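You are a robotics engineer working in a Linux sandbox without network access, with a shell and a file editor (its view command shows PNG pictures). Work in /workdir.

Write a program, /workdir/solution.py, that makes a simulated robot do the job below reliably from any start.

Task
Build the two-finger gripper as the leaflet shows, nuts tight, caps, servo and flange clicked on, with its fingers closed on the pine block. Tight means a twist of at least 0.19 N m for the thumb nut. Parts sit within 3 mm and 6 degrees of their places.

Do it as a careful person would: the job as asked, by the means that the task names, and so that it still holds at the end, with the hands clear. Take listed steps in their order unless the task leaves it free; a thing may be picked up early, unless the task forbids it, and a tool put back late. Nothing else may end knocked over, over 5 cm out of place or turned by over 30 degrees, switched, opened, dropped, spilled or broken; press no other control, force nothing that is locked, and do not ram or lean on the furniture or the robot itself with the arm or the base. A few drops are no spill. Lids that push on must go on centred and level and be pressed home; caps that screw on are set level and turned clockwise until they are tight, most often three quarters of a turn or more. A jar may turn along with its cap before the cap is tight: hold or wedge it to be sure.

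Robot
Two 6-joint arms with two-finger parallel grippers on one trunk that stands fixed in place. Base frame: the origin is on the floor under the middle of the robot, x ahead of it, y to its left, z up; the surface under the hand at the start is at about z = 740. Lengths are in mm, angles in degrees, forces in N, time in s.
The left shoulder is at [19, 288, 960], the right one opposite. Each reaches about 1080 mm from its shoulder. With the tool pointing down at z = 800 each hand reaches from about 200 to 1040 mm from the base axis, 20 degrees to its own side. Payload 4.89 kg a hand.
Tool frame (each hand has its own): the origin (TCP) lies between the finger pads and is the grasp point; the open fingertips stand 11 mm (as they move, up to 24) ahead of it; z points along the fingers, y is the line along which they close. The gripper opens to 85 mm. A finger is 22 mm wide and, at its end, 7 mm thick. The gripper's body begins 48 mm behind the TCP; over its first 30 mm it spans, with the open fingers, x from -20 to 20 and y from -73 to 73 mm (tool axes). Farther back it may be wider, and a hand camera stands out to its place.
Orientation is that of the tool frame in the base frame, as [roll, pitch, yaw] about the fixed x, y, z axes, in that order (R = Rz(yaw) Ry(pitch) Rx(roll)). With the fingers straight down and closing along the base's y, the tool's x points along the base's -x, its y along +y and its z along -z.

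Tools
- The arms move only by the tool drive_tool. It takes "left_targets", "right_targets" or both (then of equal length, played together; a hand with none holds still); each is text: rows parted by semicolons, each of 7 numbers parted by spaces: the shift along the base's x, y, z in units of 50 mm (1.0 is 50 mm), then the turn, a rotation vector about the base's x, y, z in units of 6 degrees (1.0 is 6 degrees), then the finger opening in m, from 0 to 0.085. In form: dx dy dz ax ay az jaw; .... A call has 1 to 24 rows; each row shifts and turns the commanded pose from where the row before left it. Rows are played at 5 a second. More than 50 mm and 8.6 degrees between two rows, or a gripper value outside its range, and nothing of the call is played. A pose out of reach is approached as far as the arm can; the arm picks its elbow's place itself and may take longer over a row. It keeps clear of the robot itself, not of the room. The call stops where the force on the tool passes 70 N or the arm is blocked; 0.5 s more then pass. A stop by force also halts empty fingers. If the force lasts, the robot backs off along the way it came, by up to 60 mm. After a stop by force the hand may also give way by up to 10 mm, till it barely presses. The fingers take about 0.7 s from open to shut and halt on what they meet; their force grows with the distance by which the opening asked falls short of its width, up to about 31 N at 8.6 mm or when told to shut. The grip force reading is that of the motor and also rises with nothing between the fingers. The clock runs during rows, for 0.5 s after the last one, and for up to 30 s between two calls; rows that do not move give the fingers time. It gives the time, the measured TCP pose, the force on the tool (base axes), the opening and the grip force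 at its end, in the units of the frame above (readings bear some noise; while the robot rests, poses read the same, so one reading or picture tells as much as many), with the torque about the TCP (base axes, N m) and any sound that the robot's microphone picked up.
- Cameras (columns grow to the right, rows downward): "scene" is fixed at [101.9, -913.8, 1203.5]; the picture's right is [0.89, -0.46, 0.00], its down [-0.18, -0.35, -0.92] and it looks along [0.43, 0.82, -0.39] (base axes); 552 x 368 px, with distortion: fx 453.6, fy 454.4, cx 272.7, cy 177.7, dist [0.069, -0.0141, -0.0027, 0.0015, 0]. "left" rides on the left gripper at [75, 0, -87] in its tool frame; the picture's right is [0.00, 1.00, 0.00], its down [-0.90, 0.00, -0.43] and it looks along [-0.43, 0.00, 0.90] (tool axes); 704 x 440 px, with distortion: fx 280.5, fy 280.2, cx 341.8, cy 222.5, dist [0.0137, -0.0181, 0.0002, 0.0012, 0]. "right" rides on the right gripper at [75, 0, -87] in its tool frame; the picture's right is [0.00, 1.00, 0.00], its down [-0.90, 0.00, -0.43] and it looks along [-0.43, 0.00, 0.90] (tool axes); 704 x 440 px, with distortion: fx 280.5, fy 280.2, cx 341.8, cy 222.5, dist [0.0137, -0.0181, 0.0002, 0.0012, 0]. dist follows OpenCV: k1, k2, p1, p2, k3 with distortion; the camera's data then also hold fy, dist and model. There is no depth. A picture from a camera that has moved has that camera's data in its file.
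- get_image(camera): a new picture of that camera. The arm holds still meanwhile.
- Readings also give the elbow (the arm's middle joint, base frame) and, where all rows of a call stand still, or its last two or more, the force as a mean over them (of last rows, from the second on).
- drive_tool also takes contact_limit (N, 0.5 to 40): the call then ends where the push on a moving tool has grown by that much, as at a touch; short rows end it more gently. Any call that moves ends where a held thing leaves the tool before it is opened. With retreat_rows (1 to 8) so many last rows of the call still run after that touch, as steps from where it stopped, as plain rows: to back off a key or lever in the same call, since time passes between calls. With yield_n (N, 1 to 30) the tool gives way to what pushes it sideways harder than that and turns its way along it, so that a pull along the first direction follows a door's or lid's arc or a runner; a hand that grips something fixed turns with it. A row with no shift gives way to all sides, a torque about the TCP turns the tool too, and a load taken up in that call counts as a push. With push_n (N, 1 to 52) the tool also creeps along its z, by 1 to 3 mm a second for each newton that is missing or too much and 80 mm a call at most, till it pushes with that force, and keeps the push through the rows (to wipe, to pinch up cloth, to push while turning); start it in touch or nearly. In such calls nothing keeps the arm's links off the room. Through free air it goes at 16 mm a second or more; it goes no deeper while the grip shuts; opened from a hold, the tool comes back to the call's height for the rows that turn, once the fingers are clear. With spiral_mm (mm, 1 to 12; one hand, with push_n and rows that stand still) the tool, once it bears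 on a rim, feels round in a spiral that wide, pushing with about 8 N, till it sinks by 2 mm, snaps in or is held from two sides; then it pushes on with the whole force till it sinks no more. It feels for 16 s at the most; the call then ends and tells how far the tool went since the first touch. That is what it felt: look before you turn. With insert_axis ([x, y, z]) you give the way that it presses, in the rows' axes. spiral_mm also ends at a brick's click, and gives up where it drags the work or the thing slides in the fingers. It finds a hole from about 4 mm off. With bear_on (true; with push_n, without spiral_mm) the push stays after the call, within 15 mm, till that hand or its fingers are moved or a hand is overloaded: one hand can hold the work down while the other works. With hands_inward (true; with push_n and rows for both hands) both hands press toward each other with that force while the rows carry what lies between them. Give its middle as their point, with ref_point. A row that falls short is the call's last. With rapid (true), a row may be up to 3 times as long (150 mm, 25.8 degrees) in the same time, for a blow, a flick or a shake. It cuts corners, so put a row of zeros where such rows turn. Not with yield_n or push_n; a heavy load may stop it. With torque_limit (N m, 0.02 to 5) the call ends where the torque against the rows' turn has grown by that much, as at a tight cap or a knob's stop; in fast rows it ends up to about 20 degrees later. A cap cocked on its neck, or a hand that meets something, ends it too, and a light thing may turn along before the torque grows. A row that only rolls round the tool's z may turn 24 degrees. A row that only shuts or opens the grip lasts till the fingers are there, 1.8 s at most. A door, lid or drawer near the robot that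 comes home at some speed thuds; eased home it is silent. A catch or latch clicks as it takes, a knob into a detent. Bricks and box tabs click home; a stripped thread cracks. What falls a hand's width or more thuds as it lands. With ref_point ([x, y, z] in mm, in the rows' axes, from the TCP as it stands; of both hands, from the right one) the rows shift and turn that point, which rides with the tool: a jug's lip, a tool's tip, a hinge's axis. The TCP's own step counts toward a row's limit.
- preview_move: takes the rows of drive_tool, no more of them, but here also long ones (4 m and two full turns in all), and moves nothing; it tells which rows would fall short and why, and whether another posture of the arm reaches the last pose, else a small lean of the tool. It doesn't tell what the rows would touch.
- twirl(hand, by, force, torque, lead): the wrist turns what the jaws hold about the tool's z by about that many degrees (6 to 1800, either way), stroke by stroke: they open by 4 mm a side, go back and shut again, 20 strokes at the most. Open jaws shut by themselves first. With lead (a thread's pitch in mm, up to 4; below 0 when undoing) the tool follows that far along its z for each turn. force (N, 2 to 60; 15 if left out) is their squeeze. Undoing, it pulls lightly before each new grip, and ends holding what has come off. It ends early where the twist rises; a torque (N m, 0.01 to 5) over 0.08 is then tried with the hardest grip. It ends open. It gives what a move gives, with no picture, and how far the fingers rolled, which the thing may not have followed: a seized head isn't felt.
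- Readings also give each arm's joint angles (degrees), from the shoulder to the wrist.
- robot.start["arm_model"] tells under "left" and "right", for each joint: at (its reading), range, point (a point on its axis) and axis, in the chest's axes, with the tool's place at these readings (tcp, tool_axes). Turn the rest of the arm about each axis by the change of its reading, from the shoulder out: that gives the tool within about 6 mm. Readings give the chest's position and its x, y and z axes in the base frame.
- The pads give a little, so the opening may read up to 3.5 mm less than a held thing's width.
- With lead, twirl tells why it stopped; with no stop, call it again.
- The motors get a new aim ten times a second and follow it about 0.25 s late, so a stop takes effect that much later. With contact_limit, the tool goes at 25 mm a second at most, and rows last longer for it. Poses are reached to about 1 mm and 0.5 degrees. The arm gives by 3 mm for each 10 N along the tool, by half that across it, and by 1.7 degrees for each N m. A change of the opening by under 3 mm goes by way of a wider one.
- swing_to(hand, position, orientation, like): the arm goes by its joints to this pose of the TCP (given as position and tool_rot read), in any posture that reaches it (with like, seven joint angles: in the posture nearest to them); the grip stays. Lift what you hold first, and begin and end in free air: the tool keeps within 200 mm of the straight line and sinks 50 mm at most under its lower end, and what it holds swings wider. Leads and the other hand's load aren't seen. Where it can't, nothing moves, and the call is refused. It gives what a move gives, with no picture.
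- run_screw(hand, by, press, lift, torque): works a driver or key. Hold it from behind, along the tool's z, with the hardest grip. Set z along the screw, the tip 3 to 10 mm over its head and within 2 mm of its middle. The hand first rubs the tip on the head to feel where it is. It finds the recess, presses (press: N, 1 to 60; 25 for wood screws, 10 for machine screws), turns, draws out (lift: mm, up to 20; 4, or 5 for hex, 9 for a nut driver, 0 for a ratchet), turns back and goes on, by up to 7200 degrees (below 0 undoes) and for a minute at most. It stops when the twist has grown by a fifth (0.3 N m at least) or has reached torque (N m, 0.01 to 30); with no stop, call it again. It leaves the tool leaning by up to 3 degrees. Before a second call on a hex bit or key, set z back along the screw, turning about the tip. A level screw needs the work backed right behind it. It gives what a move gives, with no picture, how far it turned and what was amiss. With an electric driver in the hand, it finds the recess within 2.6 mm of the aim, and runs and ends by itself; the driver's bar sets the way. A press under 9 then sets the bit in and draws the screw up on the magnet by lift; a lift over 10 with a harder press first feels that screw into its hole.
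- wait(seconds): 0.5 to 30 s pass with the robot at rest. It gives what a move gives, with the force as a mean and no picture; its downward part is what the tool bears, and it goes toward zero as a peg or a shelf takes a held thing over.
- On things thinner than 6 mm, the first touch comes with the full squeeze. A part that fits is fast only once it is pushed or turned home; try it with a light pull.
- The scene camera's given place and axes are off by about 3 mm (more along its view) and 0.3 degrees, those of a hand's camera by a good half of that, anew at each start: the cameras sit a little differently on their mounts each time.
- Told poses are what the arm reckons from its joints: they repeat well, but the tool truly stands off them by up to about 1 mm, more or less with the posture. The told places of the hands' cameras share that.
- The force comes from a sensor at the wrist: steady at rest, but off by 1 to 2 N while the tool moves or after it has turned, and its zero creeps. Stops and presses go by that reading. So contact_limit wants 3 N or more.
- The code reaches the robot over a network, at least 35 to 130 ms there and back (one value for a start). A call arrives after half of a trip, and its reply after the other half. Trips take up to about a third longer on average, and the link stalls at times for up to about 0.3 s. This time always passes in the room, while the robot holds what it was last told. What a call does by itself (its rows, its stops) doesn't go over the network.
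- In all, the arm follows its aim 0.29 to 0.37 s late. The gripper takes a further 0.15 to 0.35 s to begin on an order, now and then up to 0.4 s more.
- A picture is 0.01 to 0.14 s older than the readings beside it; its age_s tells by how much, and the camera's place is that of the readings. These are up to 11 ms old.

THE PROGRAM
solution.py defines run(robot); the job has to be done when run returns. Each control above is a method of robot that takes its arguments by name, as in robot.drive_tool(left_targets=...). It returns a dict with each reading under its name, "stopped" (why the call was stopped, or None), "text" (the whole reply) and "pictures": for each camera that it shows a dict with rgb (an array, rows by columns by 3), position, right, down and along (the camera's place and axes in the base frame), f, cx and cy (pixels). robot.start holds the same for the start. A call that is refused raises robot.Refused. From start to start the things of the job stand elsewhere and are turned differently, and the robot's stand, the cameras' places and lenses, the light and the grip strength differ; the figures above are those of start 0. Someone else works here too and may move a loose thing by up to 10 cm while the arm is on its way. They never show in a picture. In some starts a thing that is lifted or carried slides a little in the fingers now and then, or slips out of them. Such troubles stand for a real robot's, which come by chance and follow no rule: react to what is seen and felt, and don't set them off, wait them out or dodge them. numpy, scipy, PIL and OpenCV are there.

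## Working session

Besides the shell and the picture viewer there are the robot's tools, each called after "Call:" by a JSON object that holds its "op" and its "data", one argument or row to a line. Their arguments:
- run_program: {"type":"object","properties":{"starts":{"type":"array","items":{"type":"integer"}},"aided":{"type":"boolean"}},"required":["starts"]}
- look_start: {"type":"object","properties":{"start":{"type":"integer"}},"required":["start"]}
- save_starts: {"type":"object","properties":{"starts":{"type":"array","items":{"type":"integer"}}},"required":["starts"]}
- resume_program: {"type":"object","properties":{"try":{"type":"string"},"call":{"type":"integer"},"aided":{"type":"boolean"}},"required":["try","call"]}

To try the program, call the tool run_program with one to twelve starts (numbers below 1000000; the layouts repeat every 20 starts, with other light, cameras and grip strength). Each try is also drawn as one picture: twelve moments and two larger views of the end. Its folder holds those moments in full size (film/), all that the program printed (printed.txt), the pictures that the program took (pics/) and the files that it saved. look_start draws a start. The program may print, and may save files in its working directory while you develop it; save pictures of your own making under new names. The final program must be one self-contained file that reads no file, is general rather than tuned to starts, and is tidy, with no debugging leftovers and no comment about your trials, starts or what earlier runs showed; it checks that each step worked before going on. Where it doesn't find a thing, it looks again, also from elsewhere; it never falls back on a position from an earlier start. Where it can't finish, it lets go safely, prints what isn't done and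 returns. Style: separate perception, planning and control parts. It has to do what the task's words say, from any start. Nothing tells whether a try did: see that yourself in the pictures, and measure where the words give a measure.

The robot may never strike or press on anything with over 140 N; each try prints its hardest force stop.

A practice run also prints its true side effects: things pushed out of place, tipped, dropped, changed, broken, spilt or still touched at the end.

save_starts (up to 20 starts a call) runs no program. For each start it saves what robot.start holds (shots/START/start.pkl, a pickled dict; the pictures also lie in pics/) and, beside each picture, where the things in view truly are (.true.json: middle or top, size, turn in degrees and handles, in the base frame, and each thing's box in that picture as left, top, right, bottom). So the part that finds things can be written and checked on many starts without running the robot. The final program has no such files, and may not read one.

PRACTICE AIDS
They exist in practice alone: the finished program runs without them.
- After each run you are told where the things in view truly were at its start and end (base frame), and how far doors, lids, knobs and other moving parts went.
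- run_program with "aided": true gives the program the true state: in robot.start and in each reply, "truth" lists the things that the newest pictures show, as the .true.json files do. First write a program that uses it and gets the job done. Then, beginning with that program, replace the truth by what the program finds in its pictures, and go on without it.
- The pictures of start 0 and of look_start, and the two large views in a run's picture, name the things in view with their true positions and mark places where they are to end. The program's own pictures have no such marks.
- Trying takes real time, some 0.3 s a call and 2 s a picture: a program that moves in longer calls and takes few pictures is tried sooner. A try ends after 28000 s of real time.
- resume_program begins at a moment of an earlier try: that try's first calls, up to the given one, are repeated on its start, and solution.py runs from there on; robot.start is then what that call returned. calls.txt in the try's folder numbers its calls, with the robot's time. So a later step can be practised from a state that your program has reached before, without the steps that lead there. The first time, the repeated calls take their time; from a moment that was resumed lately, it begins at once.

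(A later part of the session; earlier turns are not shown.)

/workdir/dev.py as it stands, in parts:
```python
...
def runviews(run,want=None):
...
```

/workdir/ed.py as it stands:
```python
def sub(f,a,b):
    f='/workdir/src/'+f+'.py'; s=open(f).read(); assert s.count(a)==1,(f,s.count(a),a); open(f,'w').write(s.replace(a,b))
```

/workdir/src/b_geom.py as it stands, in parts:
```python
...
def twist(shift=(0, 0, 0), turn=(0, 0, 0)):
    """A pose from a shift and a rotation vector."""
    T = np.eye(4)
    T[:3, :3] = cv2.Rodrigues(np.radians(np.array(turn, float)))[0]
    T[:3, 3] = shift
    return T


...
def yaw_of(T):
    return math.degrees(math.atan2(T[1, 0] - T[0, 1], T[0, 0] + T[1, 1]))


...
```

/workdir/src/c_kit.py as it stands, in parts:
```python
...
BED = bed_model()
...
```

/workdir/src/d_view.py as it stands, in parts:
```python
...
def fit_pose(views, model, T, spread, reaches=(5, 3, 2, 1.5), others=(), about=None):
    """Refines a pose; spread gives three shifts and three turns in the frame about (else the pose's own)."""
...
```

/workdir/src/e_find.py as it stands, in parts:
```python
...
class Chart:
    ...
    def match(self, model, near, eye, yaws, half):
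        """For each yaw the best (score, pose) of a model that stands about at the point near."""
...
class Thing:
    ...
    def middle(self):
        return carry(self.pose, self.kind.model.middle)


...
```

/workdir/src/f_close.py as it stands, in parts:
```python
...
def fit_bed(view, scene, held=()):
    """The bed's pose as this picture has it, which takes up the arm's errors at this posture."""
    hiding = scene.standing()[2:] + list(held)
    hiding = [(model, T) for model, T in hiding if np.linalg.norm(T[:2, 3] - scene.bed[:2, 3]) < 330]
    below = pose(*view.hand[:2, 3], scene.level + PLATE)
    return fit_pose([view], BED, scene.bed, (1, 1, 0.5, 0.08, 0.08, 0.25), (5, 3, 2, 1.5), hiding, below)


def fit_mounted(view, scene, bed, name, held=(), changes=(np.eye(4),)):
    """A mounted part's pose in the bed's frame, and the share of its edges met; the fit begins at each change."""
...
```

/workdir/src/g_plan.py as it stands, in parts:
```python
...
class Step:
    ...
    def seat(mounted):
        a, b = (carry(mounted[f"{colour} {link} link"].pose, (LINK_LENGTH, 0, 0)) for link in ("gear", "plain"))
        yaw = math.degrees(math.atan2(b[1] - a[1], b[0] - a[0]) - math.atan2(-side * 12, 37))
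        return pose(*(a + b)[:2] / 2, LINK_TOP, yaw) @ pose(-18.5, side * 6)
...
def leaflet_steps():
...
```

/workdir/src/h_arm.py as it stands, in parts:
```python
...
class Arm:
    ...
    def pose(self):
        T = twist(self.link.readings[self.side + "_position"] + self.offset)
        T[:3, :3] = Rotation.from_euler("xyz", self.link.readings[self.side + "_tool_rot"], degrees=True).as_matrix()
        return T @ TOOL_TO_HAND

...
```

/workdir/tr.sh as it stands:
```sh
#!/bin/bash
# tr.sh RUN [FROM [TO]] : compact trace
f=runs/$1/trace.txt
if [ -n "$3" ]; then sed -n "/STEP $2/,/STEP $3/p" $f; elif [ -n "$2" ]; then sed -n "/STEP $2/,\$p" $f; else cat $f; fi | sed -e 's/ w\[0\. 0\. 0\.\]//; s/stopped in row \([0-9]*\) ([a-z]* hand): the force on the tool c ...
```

View /workdir/tmp/a.png

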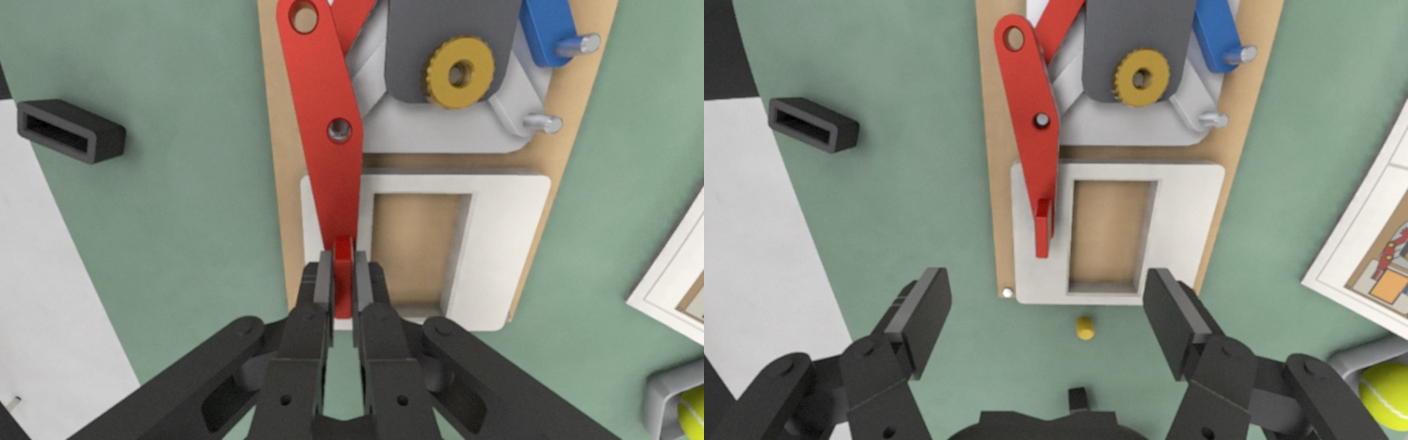

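```bash
cd /workdir && cat > t31.py <<'E'
import re,glob,sys,numpy as np,collections
R=collections.defaultdict(list)
for f in sorted(sum([glob.glob(f'runs/{n}_*/trace.txt') for n in sys.argv[1:]],[])):
    step='';on=False
    for l in open(f):
        if 'LOOK' in l: on="['look_from', 'confirm'" in l or "['look_from', 'mount'" in l; k0=l.split()[2]
        m=re.match(r' mounted (.*) \[(.*?)\] (\S+) was \[(.*?)\] (\S+) (\S+)',l)
        if m and on:
            k=re.sub('red |blue |rear |front ','',m[1])
            R[k].append((float(m[6]),np.linalg.norm(np.array(m[2].split(),float)-np.array(m[4].split(),float)),abs((float(m[3])-float(m[5])+180)%360-180),f.split('/')[1].replace('_start',':')+'#'+k0))
for k,v in R.items():
    a=np.array([x[:3] for x in v]); print(f'{k:13s}',len(v),'sup',np.percentile(a[:,0],[0,5,25,50,90]).round(2),'dxy',np.percentile(a[:,1],[50,90,100]).round(1),'dyaw',np.percentile(a[:,2],[90,100]).round(1),[(x[3],x[0]) for x in sorted(v)[:3]])
E
python t31.py 021 023 027 028; grep -E "mounted (red|blue) gear link" runs/028_start62/trace.txt | head -5 | cut -c1-120;  grep -E "mounted red (gear|plain) link|swing red" runs/023_start60/trace.txt | head -16 | sed -E 's/\[[^]]*\]//g'
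```

```text
gear link     80 sup [0.53 0.64 0.75 0.78 0.83] dxy [0.1 0.1 0.2] dyaw [0.4 0.6] [('028:64#19', 0.53), ('021:43#19', 0.62), ('023:43#19', 0.63)]
plain link    80 sup [0.48 0.57 0.61 0.66 0.72] dxy [0.  0.1 0.1] dyaw [0.5 1.1] [('021:42#27', 0.48), ('027:9#27', 0.53), ('028:62#33', 0.54)]
drive pinion  40 sup [0.57 0.64 0.7  0.75 0.79] dxy [0.1 0.1 0.1] dyaw [0.6 1.2] [('023:43#41', 0.57), ('021:43#41', 0.62), ('028:64#35', 0.64)]
gear cover    40 sup [0.68 0.73 0.76 0.8  0.83] dxy [0.4 0.6 0.7] dyaw [0.2 0.4] [('028:66#39', 0.68), ('023:52#39', 0.72), ('028:62#45', 0.73)]
thumb nut     78 sup [0.76 0.8  0.84 0.86 0.88] dxy [0.5 0.6 0.9] dyaw [0. 0.] [('028:64#47', 0.76), ('023:55#53', 0.79), ('028:68#47', 0.8)]
flange        38 sup [0.56 0.57 0.72 0.76 0.79] dxy [0.1 0.4 0.6] dyaw [0.4 0.6] [('028:65#51', 0.56), ('021:47#51', 0.56), ('028:64#51', 0.57)]
servo         38 sup [0.57 0.61 0.65 0.67 0.73] dxy [0.7 1.2 1.3] dyaw [0.4 0.5] [('028:61#62', 0.57), ('028:72#55', 0.61), ('023:57#61', 0.61)]
finger        75 sup [0.5  0.71 0.79 0.82 0.85] dxy [0.7 1.  2.1] dyaw [0.4 0.6] [('028:62#69', 0.5), ('028:62#65', 0.51), ('028:64#59', 0.69)]
cap           145 sup [0.56 0.69 0.75 0.78 0.83] dxy [0.5 0.8 1.2] dyaw [0. 0.] [('028:64#78', 0.56), ('028:62#114', 0.6), ('028:64#90', 0.63)]
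pad           72 sup [0.48 0.75 0.8  0.82 0.86] dxy [0.5 0.9 1.7] dyaw [0.3 0.6] [('028:62#151', 0.48), ('028:64#96', 0.72), ('027:1#170', 0.73)]
pine block    36 sup [0.6  0.66 0.71 0.73 0.76] dxy [0.6 0.8 0.9] dyaw [0.3 0.4] [('028:64#104', 0.6), ('027:16#172', 0.66), ('023:43#103', 0.66)]
 mounted red gear link [ -0.  -23.9  16.3] -42.02 was [  0.  -24.   16.3] -42.00 0.70
 mounted red gear link [  0.05 -23.78  16.3 ] -41.90 was [ -0.  -23.9  16.3] -42.02 0.75
 mounted blue gear link [-0.06 24.06 16.3 ] 42.13 was [ 0.  24.  16.3] 41.90 0.73
 mounted blue gear link [-0.04 24.12 16.3 ] 42.07 was [-0.06 24.06 16.3 ] 42.13 0.72
 mounted red gear link [  0.05 -23.78  16.3 ] -43.69 was [  0.05 -23.78  16.3 ] -41.90 0.26
 mounted red gear link  -41.80 was  -42.00 0.67
 mounted red gear link  -41.91 was  -41.80 0.77
 mounted red plain link  -42.08 was  -41.91 0.59
 mounted red gear link  -44.18 was  -41.91 0.22
 mounted red plain link  -40.97 was  -42.08 0.07
 mounted red gear link  -46.26 was  -44.18 0.18
 mounted red plain link  -39.93 was  -40.97 0.13
 mounted red gear link  -47.41 was  -46.26 0.27
 mounted red plain link  -39.71 was  -39.93 0.17
 swing red gear link 1 -47.4 -> -55.1
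 swing red plain link 1 -39.7 -> -23.2
 swing red gear link 1 -55.1 -> -42.6
 swing red plain link 1 -23.2 -> -23.2
 swing red gear link 1 -42.6 -> -42.6
 swing red plain link 1 -23.2 -> -42.3
 swing red gear link 1 -42.6 -> -42.7
```

```bash
cd /workdir && export OMP_NUM_THREADS=1; python - <<'E'
from ed import sub
sub('f_close','''def fit_swing(view,''','''def support_if_propped(view, scene, bed, name, lift):
    """The best share of a mounted part's edges that is met with one end of it, or both, up to so far off its seat."""
    thing = scene.mounted[name]
    model, supports = thing.kind.model, []
    hiding = [(other.kind.model, bed @ other.pose) for other in scene.mounted.values() if other is not thing]
    for rear, front in lift * np.array([(1, 0), (0, 1), (1, 1), (0.6, 0), (0, 0.6), (0.6, 0.6)]):
        pitch = math.degrees(math.atan2(rear - front, model.high[0] - model.low[0]))
        T = bed @ thing.pose @ twist((model.middle[0], 0, (rear + front) / 2), (0, pitch, 0)) @ pose(-model.middle[0])
        supports.append(fit_pose([view], model, T, (1, 1, 0, 0, 0, 1), (6, 4, 2, 1.5), hiding + [(BED, bed)])[1])
    return max(supports)


def fit_swing(view,''')
E
cat > t32.py <<'E'
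from dev import *
import collections
ST={s.name:s for s in leaflet_steps()}
R=collections.defaultdict(list)
for run in sys.argv[1:]:
    V=runviews(run,lambda p:p['caller'][:2] in (['look_from','confirm'],['look_from','mount']) and ST[p['step']].finish=='drop')
    for k,v in enumerate(V):
        if not v: continue
        S=v.scene; name=list(S.mounted)[-1]; bed=fit_bed(v,S)[0]
        T,s=fit_mounted(v,S,bed,name); p=support_if_propped(v,S,bed,name,ST[name].lead_in)
        R[ST[name].kind.name.replace('red ','').replace('blue ','')].append((round(s-p,2),round(s,2),f'{run[-2:]}#{k}'))
for k,v in R.items(): print(k,len(v),np.percentile([x[0] for x in v],[10,50]).round(2),[(float(a),float(b),c) for a,b,c in sorted(v)[:4]])
E
(python t32.py 028_start6{1,2,3,4,5,6} > tmp/p1.txt 2>&1 &); python t32.py 028_start{67,68,69,72,74,75} 023_start43 021_start42; sleep 3; cat tmp/p1.txt; python - <<'E'
import re,glob,numpy as np
D=[]
for f in sorted(glob.glob('/workdir/runs/02[1378]_*/trace.txt')):
    L=open(f).read().split('\n')
    for a,b in zip(L,L[1:]):
        m=re.match(r' mounted (\w+) gear link \[.*?\] (\S+) was .* (\S+)$',a); n=re.match(r' mounted (\w+) plain link \[.*?\] (\S+) was .* (\S+)$',b)
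        if m and n and float(m[3])>.4 and float(n[3])>.4: D.append(abs(float(m[2]))-abs(float(n[2])))
print(len(D),np.percentile(D,[0,10,25,50,75,90,100]).round(2),np.mean(np.abs(D)>1.4),np.mean(np.abs(D)>1.1))
E
```

```text
gear link 16 [0.1  0.11] [(0.07, 0.64, '74#25'), (0.1, 0.74, '72#23'), (0.1, 0.75, '69#23'), (0.1, 0.79, '68#23')]
plain link 16 [0.04 0.07] [(-0.03, 0.48, '42#27'), (0.04, 0.58, '43#27'), (0.04, 0.58, '68#27'), (0.05, 0.59, '43#37')]
drive pinion 8 [0.09 0.11] [(0.07, 0.57, '43#41'), (0.1, 0.7, '69#35'), (0.1, 0.7, '74#63'), (0.1, 0.71, '72#35')]
gear cover 8 [0.21 0.22] [(0.21, 0.76, '43#45'), (0.21, 0.76, '69#39'), (0.22, 0.75, '42#50'), (0.22, 0.76, '72#39')]
finger 16 [0.12 0.21] [(0.08, 0.75, '43#75'), (0.12, 0.85, '72#72'), (0.13, 0.85, '67#75'), (0.2, 0.79, '68#63')]
finger pad 16 [0.18 0.22] [(0.17, 0.79, '72#123'), (0.17, 0.82, '72#127'), (0.19, 0.82, '69#96'), (0.2, 0.77, '74#133')]
pine block 8 [0.2  0.26] [(0.16, 0.66, '43#103'), (0.22, 0.77, '67#107'), (0.25, 0.68, '74#148'), (0.25, 0.77, '72#131')]
gear link 12 [0.09 0.11] [(0.04, 0.53, '64#19'), (0.09, 0.7, '62#19'), (0.09, 0.78, '65#19'), (0.09, 0.8, '65#23')]
plain link 12 [0.05 0.06] [(0.05, 0.63, '64#27'), (0.05, 0.68, '63#27'), (0.06, 0.54, '62#33'), (0.06, 0.61, '66#31')]
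drive pinion 6 [0.09 0.12] [(0.08, 0.71, '65#35'), (0.1, 0.64, '64#35'), (0.12, 0.67, '62#41'), (0.12, 0.79, '63#41')]
gear cover 6 [0.21 0.22] [(0.21, 0.68, '66#39'), (0.21, 0.73, '62#45'), (0.21, 0.79, '65#39'), (0.23, 0.8, '61#46')]
finger 12 [-0.13  0.2 ] [(-0.2, 0.5, '62#69'), (-0.15, 0.51, '62#65'), (0.08, 0.79, '63#75'), (0.13, 0.83, '65#59')]
finger pad 12 [0.2  0.24] [(0.15, 0.48, '62#151'), (0.2, 0.8, '65#87'), (0.21, 0.83, '61#102'), (0.22, 0.79, '62#155')]
pine block 6 [0.15 0.26] [(0.11, 0.6, '64#104'), (0.19, 0.68, '62#159'), (0.24, 0.76, '63#109'), (0.29, 0.73, '61#106')]
63 [-1.86 -1.35 -0.91 -0.2   0.15  0.3   0.75] 0.06349206349206349 0.23809523809523808
```

```bash
cd /workdir && export OMP_NUM_THREADS=1; cat > t33.py <<'E'
from dev import *
import itertools
run=sys.argv[1]; ks=[int(k) for k in sys.argv[2:]]; c=itertools.count()
V=runviews(run,lambda p:next(c) in ks)
for k in ks:
    v=V[k]; S=v.scene; bed=fit_bed(v,S)[0]; out=[]
    for name in S.mounted:
        if 'link' in name:
            T,s=fit_mounted(v,S,bed,name,(),[pose(yaw=a) for a in range(-12,13,3)]); out.append(f'{name[:7]} {yaw_of(T):.1f}({s:.2f})')
    print(k,list(S.mounted)[-1],*out)
E
python t33.py 028_start62 33 40 41 45 49 53 57 60 61 64 65 68; python t33.py 023_start60 57 60 61 64;  python t33.py 021_start42 27 31; cat > t34.py <<'E'
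from dev import *
import itertools
ims=[]
for a in sys.argv[1:]:
    run,k=a.split(':'); c=itertools.count(); v=runviews(run,lambda p:next(c)==int(k))[int(k)]
    ims.append((255*(v.rgb/255.)**.7).astype(np.uint8))
Image.fromarray(np.hstack(ims)).save('tmp/a.png')
E
python t34.py 028_start62:69 021_start42:27
```

```text
33 red plain link red gea -41.8(0.62) blue ge 42.2(0.68) red pla -41.6(0.54)
40 blue plain link red gea -42.0(0.69) blue ge 42.1(0.71) red pla -41.4(0.71) blue pl 42.0(0.67)
41 drive pinion red gea -41.9(0.72) blue ge 42.2(0.71) red pla -41.4(0.72) blue pl 42.1(0.68)
45 gear cover red gea -42.7(0.66) blue ge 42.7(0.71) red pla -41.0(0.71) blue pl 42.1(0.53)
49 rear thumb nut red gea -42.1(0.67) blue ge 41.9(0.78) red pla -41.2(0.51) blue pl 42.3(0.59)
53 front thumb nut red gea -41.8(0.72) blue ge 41.7(0.75) red pla -41.0(0.48) blue pl 42.3(0.48)
57 flange red gea -42.1(0.81) blue ge 42.1(0.78) red pla -53.6(0.00) blue pl 29.9(0.00)
60 flange red gea -31.6(0.68) blue ge 33.1(0.70) red pla -41.1(0.58) blue pl 41.8(0.68)
61 servo red gea -31.9(0.68) blue ge 33.2(0.70) red pla -41.2(0.58) blue pl 42.2(0.58)
64 servo red gea -32.0(0.27) blue ge 33.4(0.61) red pla -40.9(0.42) blue pl 42.2(0.63)
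65 red finger red gea -31.9(0.56) blue ge 33.1(0.67) red pla -42.2(0.64) blue pl 42.1(0.63)
68 red finger red gea -32.3(0.48) blue ge 33.1(0.28) red pla -42.5(0.63) blue pl 42.0(0.38)
57 front thumb nut red gea -41.7(0.81) blue ge 42.2(0.77) red pla -54.1(0.00) blue pl 30.1(0.00)
60 flange red gea -45.2(0.46) blue ge 30.1(0.00) red pla -54.1(0.00) blue pl 30.1(0.00)
61 flange red gea -41.3(0.75) blue ge 41.7(0.67) red pla -54.1(0.00) blue pl 30.4(0.27)
64 servo red gea -53.9(0.00) blue ge 30.1(0.00) red pla -54.1(0.00) blue pl 30.1(0.00)
27 red plain link red gea -41.7(0.68) blue ge 41.5(0.68) red pla -41.8(0.48)
31 blue plain link red gea -41.7(0.78) blue ge 41.4(0.75) red pla -42.0(0.63) blue pl 41.4(0.61)
```

View /workdir/tmp/a.png

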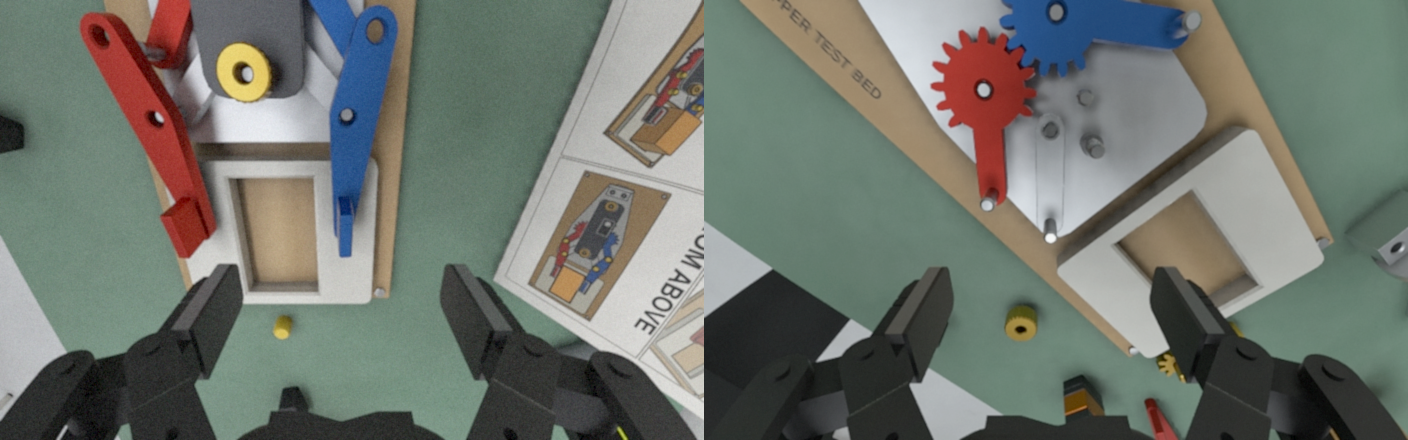

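```bash
cd /workdir && export OMP_NUM_THREADS=1; W=175 ./tr.sh 028_start62 flange "red finger" | sed -n '/LOOK 57/,/LOOK 61/p' | head -34; python t34.py 028_start62:57 028_start62:60
```

```text
 269 LOOK 57 ['look_from', 'confirm', 'mount', 'do']
 bed [ 0.01 -0.35 0.09 -0. 0.01 0.03] 0.89
 mounted flange [-115.98 0.05 16.3 ] -0.35 was [-116.1 0. 16.3] 0.00 0.72
STEP servo call 269 real 1058 cpu 43
 pick right [ 441.63 -257.78 760.17] yaw 80 tilt 0 cost 6.1 gap 6 pinch [ 9.5 0. 14. ] 180 
 271 t788.4 r n13 d[-153.42 -362.7 -4.9 ] w[ 0.67 -0.11 -10.41] j85.0 -> [ 441.5 -258.6 832.9] y79.9 F [-0.5, 0.4, 0.1] o 85.2 0.1 
 272 LOOK 58 ['look_from', 'approach', 'do', 'build']
 pick right [ 441.3 -256.74 760.17] yaw 80 tilt 0 cost 3.8 gap 6 pinch [ 9.5 0. 14. ] 180 
 274 t790.8 r n4 d[ -0.33 1.04 -15. ] w[0. 0. 0.76] j34.9 -> [ 441.5 -257.1 818.1] y80.4 F [0.1, 0.2, 0.6] o 34.8 0.1 
 settled [-0.2 0.36 -0.2 ] [-0.39 0.07 -0.06]
 275 t793.3 r n9 d[ 0. 0. -40.19] j34.9 {'cl': 5.0} -> [ 441.8 -257.4 777.4] y80.4 F [0.0, 0.2, -0.3] o 34.8 0.2 
 276 t795.1 r n3 d[0. 0. 0.] j10.9 -> [ 441.9 -257.3 777.5] y80.4 F [-0.6, -0.3, 0.1] o 23.2 21.8 
 277 LOOK 59 ['take', 'do', 'build', 'stepwise']
 held [ 0.24 0.12 -0.08 0.01 0.02 -0.08] 0.63
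 278 t796.5 r n2 d[ 0. 0. 14.] j10.9 {'cl': 14} -> [ 441.8 -257.5 792. ] y80.4 F [0.0, 0.6, -0.2] o 22.8 14.8 
 279 t801.4 r n19 d[165.53 274.67 47.68] w[ 0.02 -0.01 9.77] j10.9 -> [607.1 17.4 839.2] y90.1 F [-0.4, -0.2, -0.5] o 22.8 22.0 
 280 t803.1 r n3 d[ 0. 0. -12.] j10.9 {'cl': 12} -> [607.2 17.7 833.6] y90.1 F [0.3, 0.0, 1.0] o 22.8 22.0 STOP r3 
 281 LOOK 60 ['line_up', 'h', 'mount', 'do']
 held [-0.06 -0.24 0.09 0.03 0.24 -0.05] 0.33
 followed [ -1.06 0.01 -14.81 0.02 0.96 -0.04] 0.65
 bed [-0.15 0.41 0.26 -0.02 0.03 0.03] 0.87
 goal [606.91 18.38 827.87] 90.24 tilt 1.36
 282 t804.3 r n1 d[-0.12 0.81 4.09] w[0.94 0.01 0.07] j10.9 -> [606.4 18.6 837.3] y90.1 F [0.8, 0.1, -1.0] o 22.8 22.1 
 settled [ 0.51 -0.22 0.37] [0.26 0.2 0.14]
 283 t806.8 r n7 d[ 0. 0. -13.43] j10.9 {'cl': 7} -> [606.7 19.7 826.5] y90.1 F [-0.5, 2.1, 0.9] o 22.8 21.5 STOP heard: snap | r7 
 284 t808.1 r n1 d[0. 0. 0.] j28.9 -> [606.5 18.3 826.6] y90.1 F [0.2, 0.0, 0.7] o 28.4 0.1 
 285 t809.3 r n2 d[-0.07 -0.38 20. ] j28.9 -> [606.3 18.3 846.9] y90.1 F [0.1, 0.0, 0.0] o 28.4 0.0 
 286 t811.0 r n5 d[ 0.58 0.16 36.32] w[0.26 0.2 0.14] j85.0 -> [607.4 17.7 883. ] y90.6 F [0.1, 0.3, 0.5] o 85.2 0.0 
 287 LOOK 61 ['look_from', 'confirm', 'mount', 'do']
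```

View /workdir/tmp/a.png

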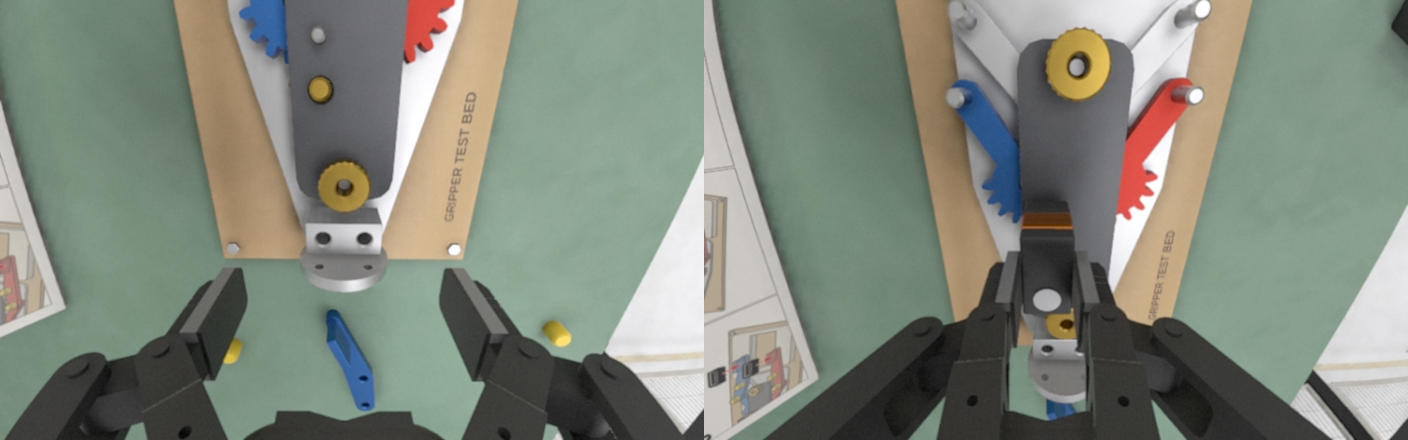

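```bash
cd /workdir; for r in runs/0{20,21,23,27,28}_*; do awk -v r=$(basename $r | sed s/_start/:/) '/^STEP/{s=$0; sub(/^STEP /,"",s); sub(/ call.*/,"",s); first=1} /^ followed/&&first{first=0; l=$0; gsub(/[][]/," ",l); split(l,a," "); if(a[4]<-2.5||a[6]>3||a[6]<-3) printf "%s %s z%s p%s; ", r,s,a[4],a[6]}' $r/trace.txt; done; echo; grep -n "sag" src/*.py | cut -c1-170
```

```text
020:33 drive pinion z-3.81 p0.08; 020:33 red finger z-0.63 p3.19; 020:34 blue gear link z-0.62 p-3.26; 020:37 gear cover z-3.76 p-0.55; 020:37 servo z-7.61 p-15.75; 021:40 servo z-2.63 p-0.59; 021:41 blue gear link z-0.95 p-3.54; 021:42 drive pinion z-4.44 p0.06; 021:46 flange z-0.9 p4.56; 021:47 red gear link z-0.35 p3.56; 021:50 gear cover z-4.62 p0.1; 021:50 servo z-6.79 p-1.13; 021:54 blue pad z-2.87 p-0.24; 023:43 drive pinion z-2.83 p-0.18; 023:43 servo z-3.28 p-0.33; 023:50 gear cover z-5.15 p0.61; 023:51 servo z-6.25 p0.05; 023:51 blue pad z-3.4 p-1.39; 023:51 pine block z-3.02 p0.14; 023:53 red finger z-3.19 p-1.; 023:59 flange z-1.52 p8.46; 023:60 red pad z-2.9 p-1.97; 028:62 red gear link z-1.63 p-3.62; 028:62 servo z-14.81 p0.96; 028:74 servo z-2.52 p-0.15; 
src/g_ways.py:119:def with_load(boxes, kind, held, sag):
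src/g_ways.py:121:    return np.vstack([boxes, np.column_stack([corners.min(0) - sag * UP, corners.max(0)]).ravel()])
src/h_arm.py:40:    """A part in the jaws; held is its pose in the hand's frame, sag how much lower it may hang."""
src/h_arm.py:43:        self.kind, self.width, self.held, self.sag = kind, width, held, 0.0
src/h_arm.py:46:        self.sag = 25.0
src/h_arm.py:97:            return with_load(hand_boxes(self.opening, self.opening), self.load.kind, self.load.held, self.load.sag)
src/h_arm.py:151:        if load and not load.sag and not self._spans(load.width):
src/j_handle.py:129:        self.travel(raised(T @ inverse(load.held), 14 + load.sag))
src/j_handle.py:130:        arm.lower(load.sag + (16 if lowest_point(T, load.kind) < self.scene.level + 0.5 else 14), 4, 3)
```

```bash
cd /workdir && wc -l src/*.py && cat src/k_build.py
```

```text
    15 src/a_head.py
   254 src/b_geom.py
   183 src/c_kit.py
   204 src/d_view.py
   276 src/e_find.py
    87 src/f_close.py
   190 src/f_lost.py
   127 src/g_plan.py
   160 src/g_ways.py
   203 src/g_xgrasp.py
   225 src/h_arm.py
   138 src/i_work.py
   142 src/j_handle.py
   289 src/k_build.py
   111 src/z_dev.py
  2604 total
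# ======================================================================================
# Control: the job
# ======================================================================================

class Builder(Handler):
    TRIES = 14
    SEATED, ENGAGED = 1.5, 4.5
    NUT_LEAD, NUT_TORQUE, NUT_LEAST_TURN = 1.25, 0.26, 720.0

    # ---------------------------------------------------------------- mounting a part

    def line_up(self, step, spin):
        """Looks at the held part and the bed; gives the hand's pose that seats the part."""
        arm, scene, load = self.arm, self.scene, self.arm.load
        view = arm.look()
        held, support = follow_held(view, load.kind, load.held)
        if support < 0.33 or tilt_of(held) > 9:
            raise load.shifted()
        load.held = held
        in_hand = [(load.kind.model, view.hand @ held)]
        bed = fit_bed(view, scene, in_hand)[0]
        for name in step.rests_on:
            T, support = fit_mounted(view, scene, bed, name, in_hand)
            if support > 0.4:
                scene.mounted[name].pose = T
        return bed @ step.seat(scene.mounted) @ pose(yaw=spin) @ inverse(held)

    def insert(self, step, goal):
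        """Lowers the held part onto its seat, or a nut onto its thread; tells whether it got there."""
        arm, snaps = self.arm, self.link.snaps

        def gap():
            return arm.pose[2, 3] - goal[2, 3]

        def home(within):
            return self.link.snaps > snaps if step.finish == "click" else gap() < within

        above = raised(goal, step.lead_in + 3)
        arm.go(above)
        arm.settle(above, UP, carry(arm.load.held, step.kind.model.bores), 0.45)
        arm.lower(gap() + 4, 7, 2)
        for force in {"drop": (15,), "click": (15, 23), "screw": ()}[step.finish]:
            if not home(self.SEATED):
                arm.lower(max(gap(), 0) + 0.4 * force, force, 1.5)
                arm.relax()
        return home(step.lead_in + 1 if step.finish == "screw" else self.ENGAGED)

    def is_tight(self, width):
        """Tries the nut between the open jaws with the full grip."""
        arm = self.arm
        if arm.reach.wrist_turn(arm.pose) < -120:
            arm.go(arm.aim @ pose(yaw=45))
        unloaded, tight = arm.torque, False
        if arm.grip(width):
            missing = max(0.05, self.NUT_TORQUE - (arm.torque - unloaded))
            tight = not arm.play(straight(arm.aim, arm.aim @ pose(yaw=-20), 1, 1), torque_limit=missing)
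        arm.set_jaw(width + RELEASE)
        return tight

    def screw_down(self, step):
        """Turns the nut till it is tight; tells whether it ran down the thread first, else undoes it."""
        arm, width = self.arm, self.arm.load.width
        arm.relax()
        start, turned, stops = arm.pose[2, 3], 0.0, 0
        for _ in range(6):
            rolled, resisted = arm.twirl(1800, self.NUT_TORQUE, self.NUT_LEAD)
            turned, stops = turned + rolled, stops + resisted
            tight = resisted and (self.is_tight(width) or stops > 1)
            if tight:
                break
            if start - arm.pose[2, 3] > step.lead_in:
                arm.lift(start - arm.pose[2, 3] - step.lead_in + 2)
        cocked = tight and turned < self.NUT_LEAST_TURN
        if cocked:
            arm.twirl(-1800, 2 * self.NUT_TORQUE, -self.NUT_LEAD)
            arm.set_jaw(width + RELEASE)
        self.draw_back()
        return tight and not cocked

    def mount(self, step):
        arm, scene, load, snaps = self.arm, self.scene, self.arm.load, self.link.snaps
        seat = scene.bed @ step.seat(scene.mounted)
        spin = best_spin(arm.reach, step, seat, load.held, load.width, nearby(scene.obstacles(), seat[:2, 3], 260))[1]
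        goal = seat @ pose(yaw=spin) @ inverse(load.held)
        self.travel(raised(goal, step.lead_in + 20))
        for _ in range(3):
            arm.go(raised(goal, step.lead_in + 8), 5, contact_limit=12)
            if step.peek:
                arm.feel(step.peek * goal[:3, 0], 8)
            goal = self.line_up(step, spin)
            if self.insert(step, goal):
                break
        else:
            arm.go(raised(goal, step.lead_in + 20), 5, contact_limit=20)
            raise Trouble(f"the {step.name} doesn't go home")
        if step.finish == "screw":
            holds = self.screw_down(step)
        else:
            self.let_go()
            holds = step.finish == "drop" or self.link.snaps > snaps
        self.confirm(step, spin, goal, holds)

    def confirm(self, step, spin, goal, holds):
        """Looks at the part that the hand has just left at the goal, and counts it as mounted if it sits right."""
        scene, seat = self.scene, step.seat(self.scene.mounted)
        part = scene.mounted[step.name] = Thing(step.kind, seat @ pose(yaw=spin))
        view = self.look_from(raised(goal, 55))
        part.pose, support = fit_mounted(view, scene, fit_bed(view, scene)[0], step.name)
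        if not holds or step.finish == "drop" and support < 0.42:
            del scene.mounted[step.name]
            raise Lost(step.kind, carry(scene.bed @ seat, step.kind.model.middle), "doesn't sit right")

    # ---------------------------------------------------------------- putting things right

    def look_at_links(self):
        scene = self.scene
        for colour, side in SIDES:
            if not swinging_links(scene.mounted, colour):
                continue
            over = scene.bed @ pose(50, side * 65, 110)
            _, hand, goal = min(((reach.stretch(H) + abs(reach.wrist_turn(H)) / 60, hand, H)
                                 for hand, reach in self.reaches.items() for yaw in (-135, -90, -45)
                                 for H in [over @ pose(yaw=side * yaw) @ pose(20)] if reach.allows(H)),
                                key=lambda option: option[0])
            self.use(hand)
            view = self.look_from(goal)
            bed = fit_bed(view, scene)[0]
            for links in swinging_links(scene.mounted, colour):
                mounted_at = functools.partial(swung, scene.mounted, links)
                angles = [yaw_of(scene.mounted[links[0]].pose), *range(0, side * 91, side * 5)]
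                names = links + carried_by(scene.mounted, links)
                scene.mounted = mounted_at(fit_swing(view, bed, mounted_at, names, angles))

    def straighten_links(self):
        """Swings links that were knocked round back by their pins."""
        for attempt in range(8):
            self.look_at_links()
            wrong = link_out_of_line(self.scene.mounted, 0.15 * attempt)
            if wrong is None:
                return
            side, width, path = pin_grip(self.scene, self.reaches, *wrong)
            arm = self.use(side)
            if self.grip_at(path[0], width, 4):
                if arm.play(path[1:], contact_limit=12):
                    arm.settle(path[-1], UP, [(0, 0, -20)], 0.5)
                arm.set_jaw(width + RELEASE)
                self.draw_back()
        raise Trouble("the links can't be brought into line")

    def screw_in_place(self, step, height):
        """Grips a nut that stands on its thread, so high over its seat, and runs it down."""
        scene, grasp = self.scene, next(mounting_grasps(NUT))
        seat, held = raised(scene.bed @ step.seat(scene.mounted), height), inverse(grasp.hand)
        points = nearby(scene.obstacles(), seat[:2, 3], 260)
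        (_, spin), side = min((best_spin(reach, step, seat, held, grasp.width, points), side)
                              for side, reach in self.reaches.items())
        arm, goal = self.use(side), seat @ pose(yaw=spin) @ grasp.hand
        if not self.grip_at(goal, grasp.width, 6):
            raise Lost(NUT, carry(seat, NUT.model.middle), "couldn't be gripped on its stud")
        arm.load, arm.aim = Load(NUT, grasp.width, held), arm.pose
        self.confirm(step, spin, goal, self.screw_down(step))

    def finish_in_place(self, step):
        """Takes a part that has come to lie on its seat for mounted, a nut once it is run down; tells if it did."""
        scene, seat = self.scene, step.seat(self.scene.mounted)
        for thing in scene.all_of(step.kind) if step.finish != "click" else ():
            T = inverse(scene.bed) @ thing.pose
            if step.is_seated(T, scene.mounted):
                scene.loose.remove(thing)
                if step.finish == "screw":
                    self.screw_in_place(step, T[2, 3] - seat[2, 3])
                else:
                    scene.mounted[step.name] = Thing(step.kind, pose(*T[:2, 3], seat[2, 3], yaw_of(T)))
                return True
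        return False

    def do(self, step):
        """Mounts one part, and puts right whatever goes wrong on the way."""
        scene, planner = self.scene, PickPlanner(self.scene, self.reaches, step)
        disturbed, last = False, None
        for _ in range(self.TRIES):
            try:
                self.clear_up(planner)
                done = step.name in scene.mounted or self.finish_in_place(step)
                if disturbed and not any(map(scene.is_over_bed, scene.loose)):
                    self.straighten_links()
                    disturbed = False
                if done:
                    return
                pick = self.approach(step.kind, planner)
                self.take(pick, planner)
                if pick.direct:
                    self.mount(step)
                    return
            except DeadEnd:
                raise
            except Trouble as trouble:
                disturbed, last = True, trouble
                if isinstance(trouble, Lost):
                    self.lost.append(trouble)
        raise DeadEnd(last or f"the {step.name} can't be taken so that it can be mounted")

    # ---------------------------------------------------------------- closing the fingers

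    def push(self, points, side, yaw):
        """Takes the side of the shut jaws through points of the bed's frame, from outside inward."""
        arm, scene = self.arm, self.scene
        arm.jaw = 0.0
        path = [scene.bed @ pose(x, y + side * FINGER_SIZES[0][0], z + tip_reach(0), yaw) for x, y, z in points]
        back = backed_off(path[0], hand_boxes(0, 0), scene.obstacles())
        self.travel(back)
        if arm.go(path[0], 5, contact_limit=5):
            arm.play(path[1:], contact_limit=8)
            arm.go(path[0], 5)
        arm.go(back, 20)

    def inspect_finger(self, colour, side, yaw):
        """Looks down along the block's side; gives the link's angle and the pad's gap."""
        scene = self.scene
        view = self.look_from(scene.bed @ pose(115, side * 36, 125, yaw) @ pose(75))
        bed = fit_bed(view, scene)[0]
        for name, changes in ((f"{colour} gear link", [pose(yaw=side * turn) for turn in range(-4, 17, 4)]),
                              ("pine block", [pose()]),
                              (f"{colour} pad", [pose(y=y) for y in range(-8, 9, 2)])):
            scene.mounted[name].pose = fit_mounted(view, scene, bed, name, (), changes)[0]
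        return side * yaw_of(scene.mounted[f"{colour} gear link"].pose), pad_gap(scene.mounted, colour)

    def close_fingers(self):
        """Swings the links shut by their caps, then lays both pads against the block."""
        scene = self.scene
        _, hand, yaw = min((reach.stretch(H) + abs(reach.wrist_turn(H)) / 30, hand, yaw)
                           for hand, reach in self.reaches.items() for yaw in (90, -90)
                           for H in [scene.bed @ pose(100, 0, 60, yaw)])
        self.use(hand)
        for colour, side in SIDES:
            self.push(cap_push(scene.mounted, colour, side), side, yaw)
            for other, sense in SIDES:
                scene.mounted = swung(scene.mounted, *swinging_links(scene.mounted, other), sense * (SHUT_ANGLE + 1))
        seen_shut = 0
        for turn, (colour, side) in enumerate(SIDES * 6):
            angle, gap = self.inspect_finger(colour, side, yaw)
            seen_shut += 1
            if angle > SHUT_ANGLE + 2 + 0.2 * turn:
                seen_shut = 0
                self.push(cap_push(scene.mounted, colour, side), side, yaw)
            elif gap > 0.6 + 0.1 * turn:
                seen_shut = 0
                self.push(pad_push(scene.mounted, colour, side), side, yaw)
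            if seen_shut == 2:
                return
        raise Trouble("the fingers aren't closed on the block")

    # ---------------------------------------------------------------- the whole

    def build(self, steps):
        for step in steps:
            self.do(step)

    def withdraw(self):
        """Leaves what the hand still holds on the table and takes both hands clear."""
        if self.arm.load:
            step = next(step for step in leaflet_steps() if step.kind is self.arm.load.kind)
            self.put_down(PickPlanner(self.scene, self.reaches, step))
        for arm in self.arms.values():
            self.park(arm)


def twice(action):
    try:
        action()
    except Trouble:
        action()


def run(robot):
    builder = Builder(robot)
    try:
        twice(builder.prepare)
        builder.build(leaflet_steps())
        twice(builder.close_fingers)
    except (Trouble, ValueError, cv2.error) as trouble:
        mounted = builder.scene.mounted if builder.scene else {}
        left = [f"mounting the {step.name}" for step in leaflet_steps() if step.name not in mounted]
        print(f"Stopped: {trouble}. Not done: {', '.join(left + ['closing the fingers'])}.")
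    try:
        if builder.scene:
            twice(builder.withdraw)
    except Trouble as trouble:
        print(f"The hands aren't clear: {trouble}.")
```

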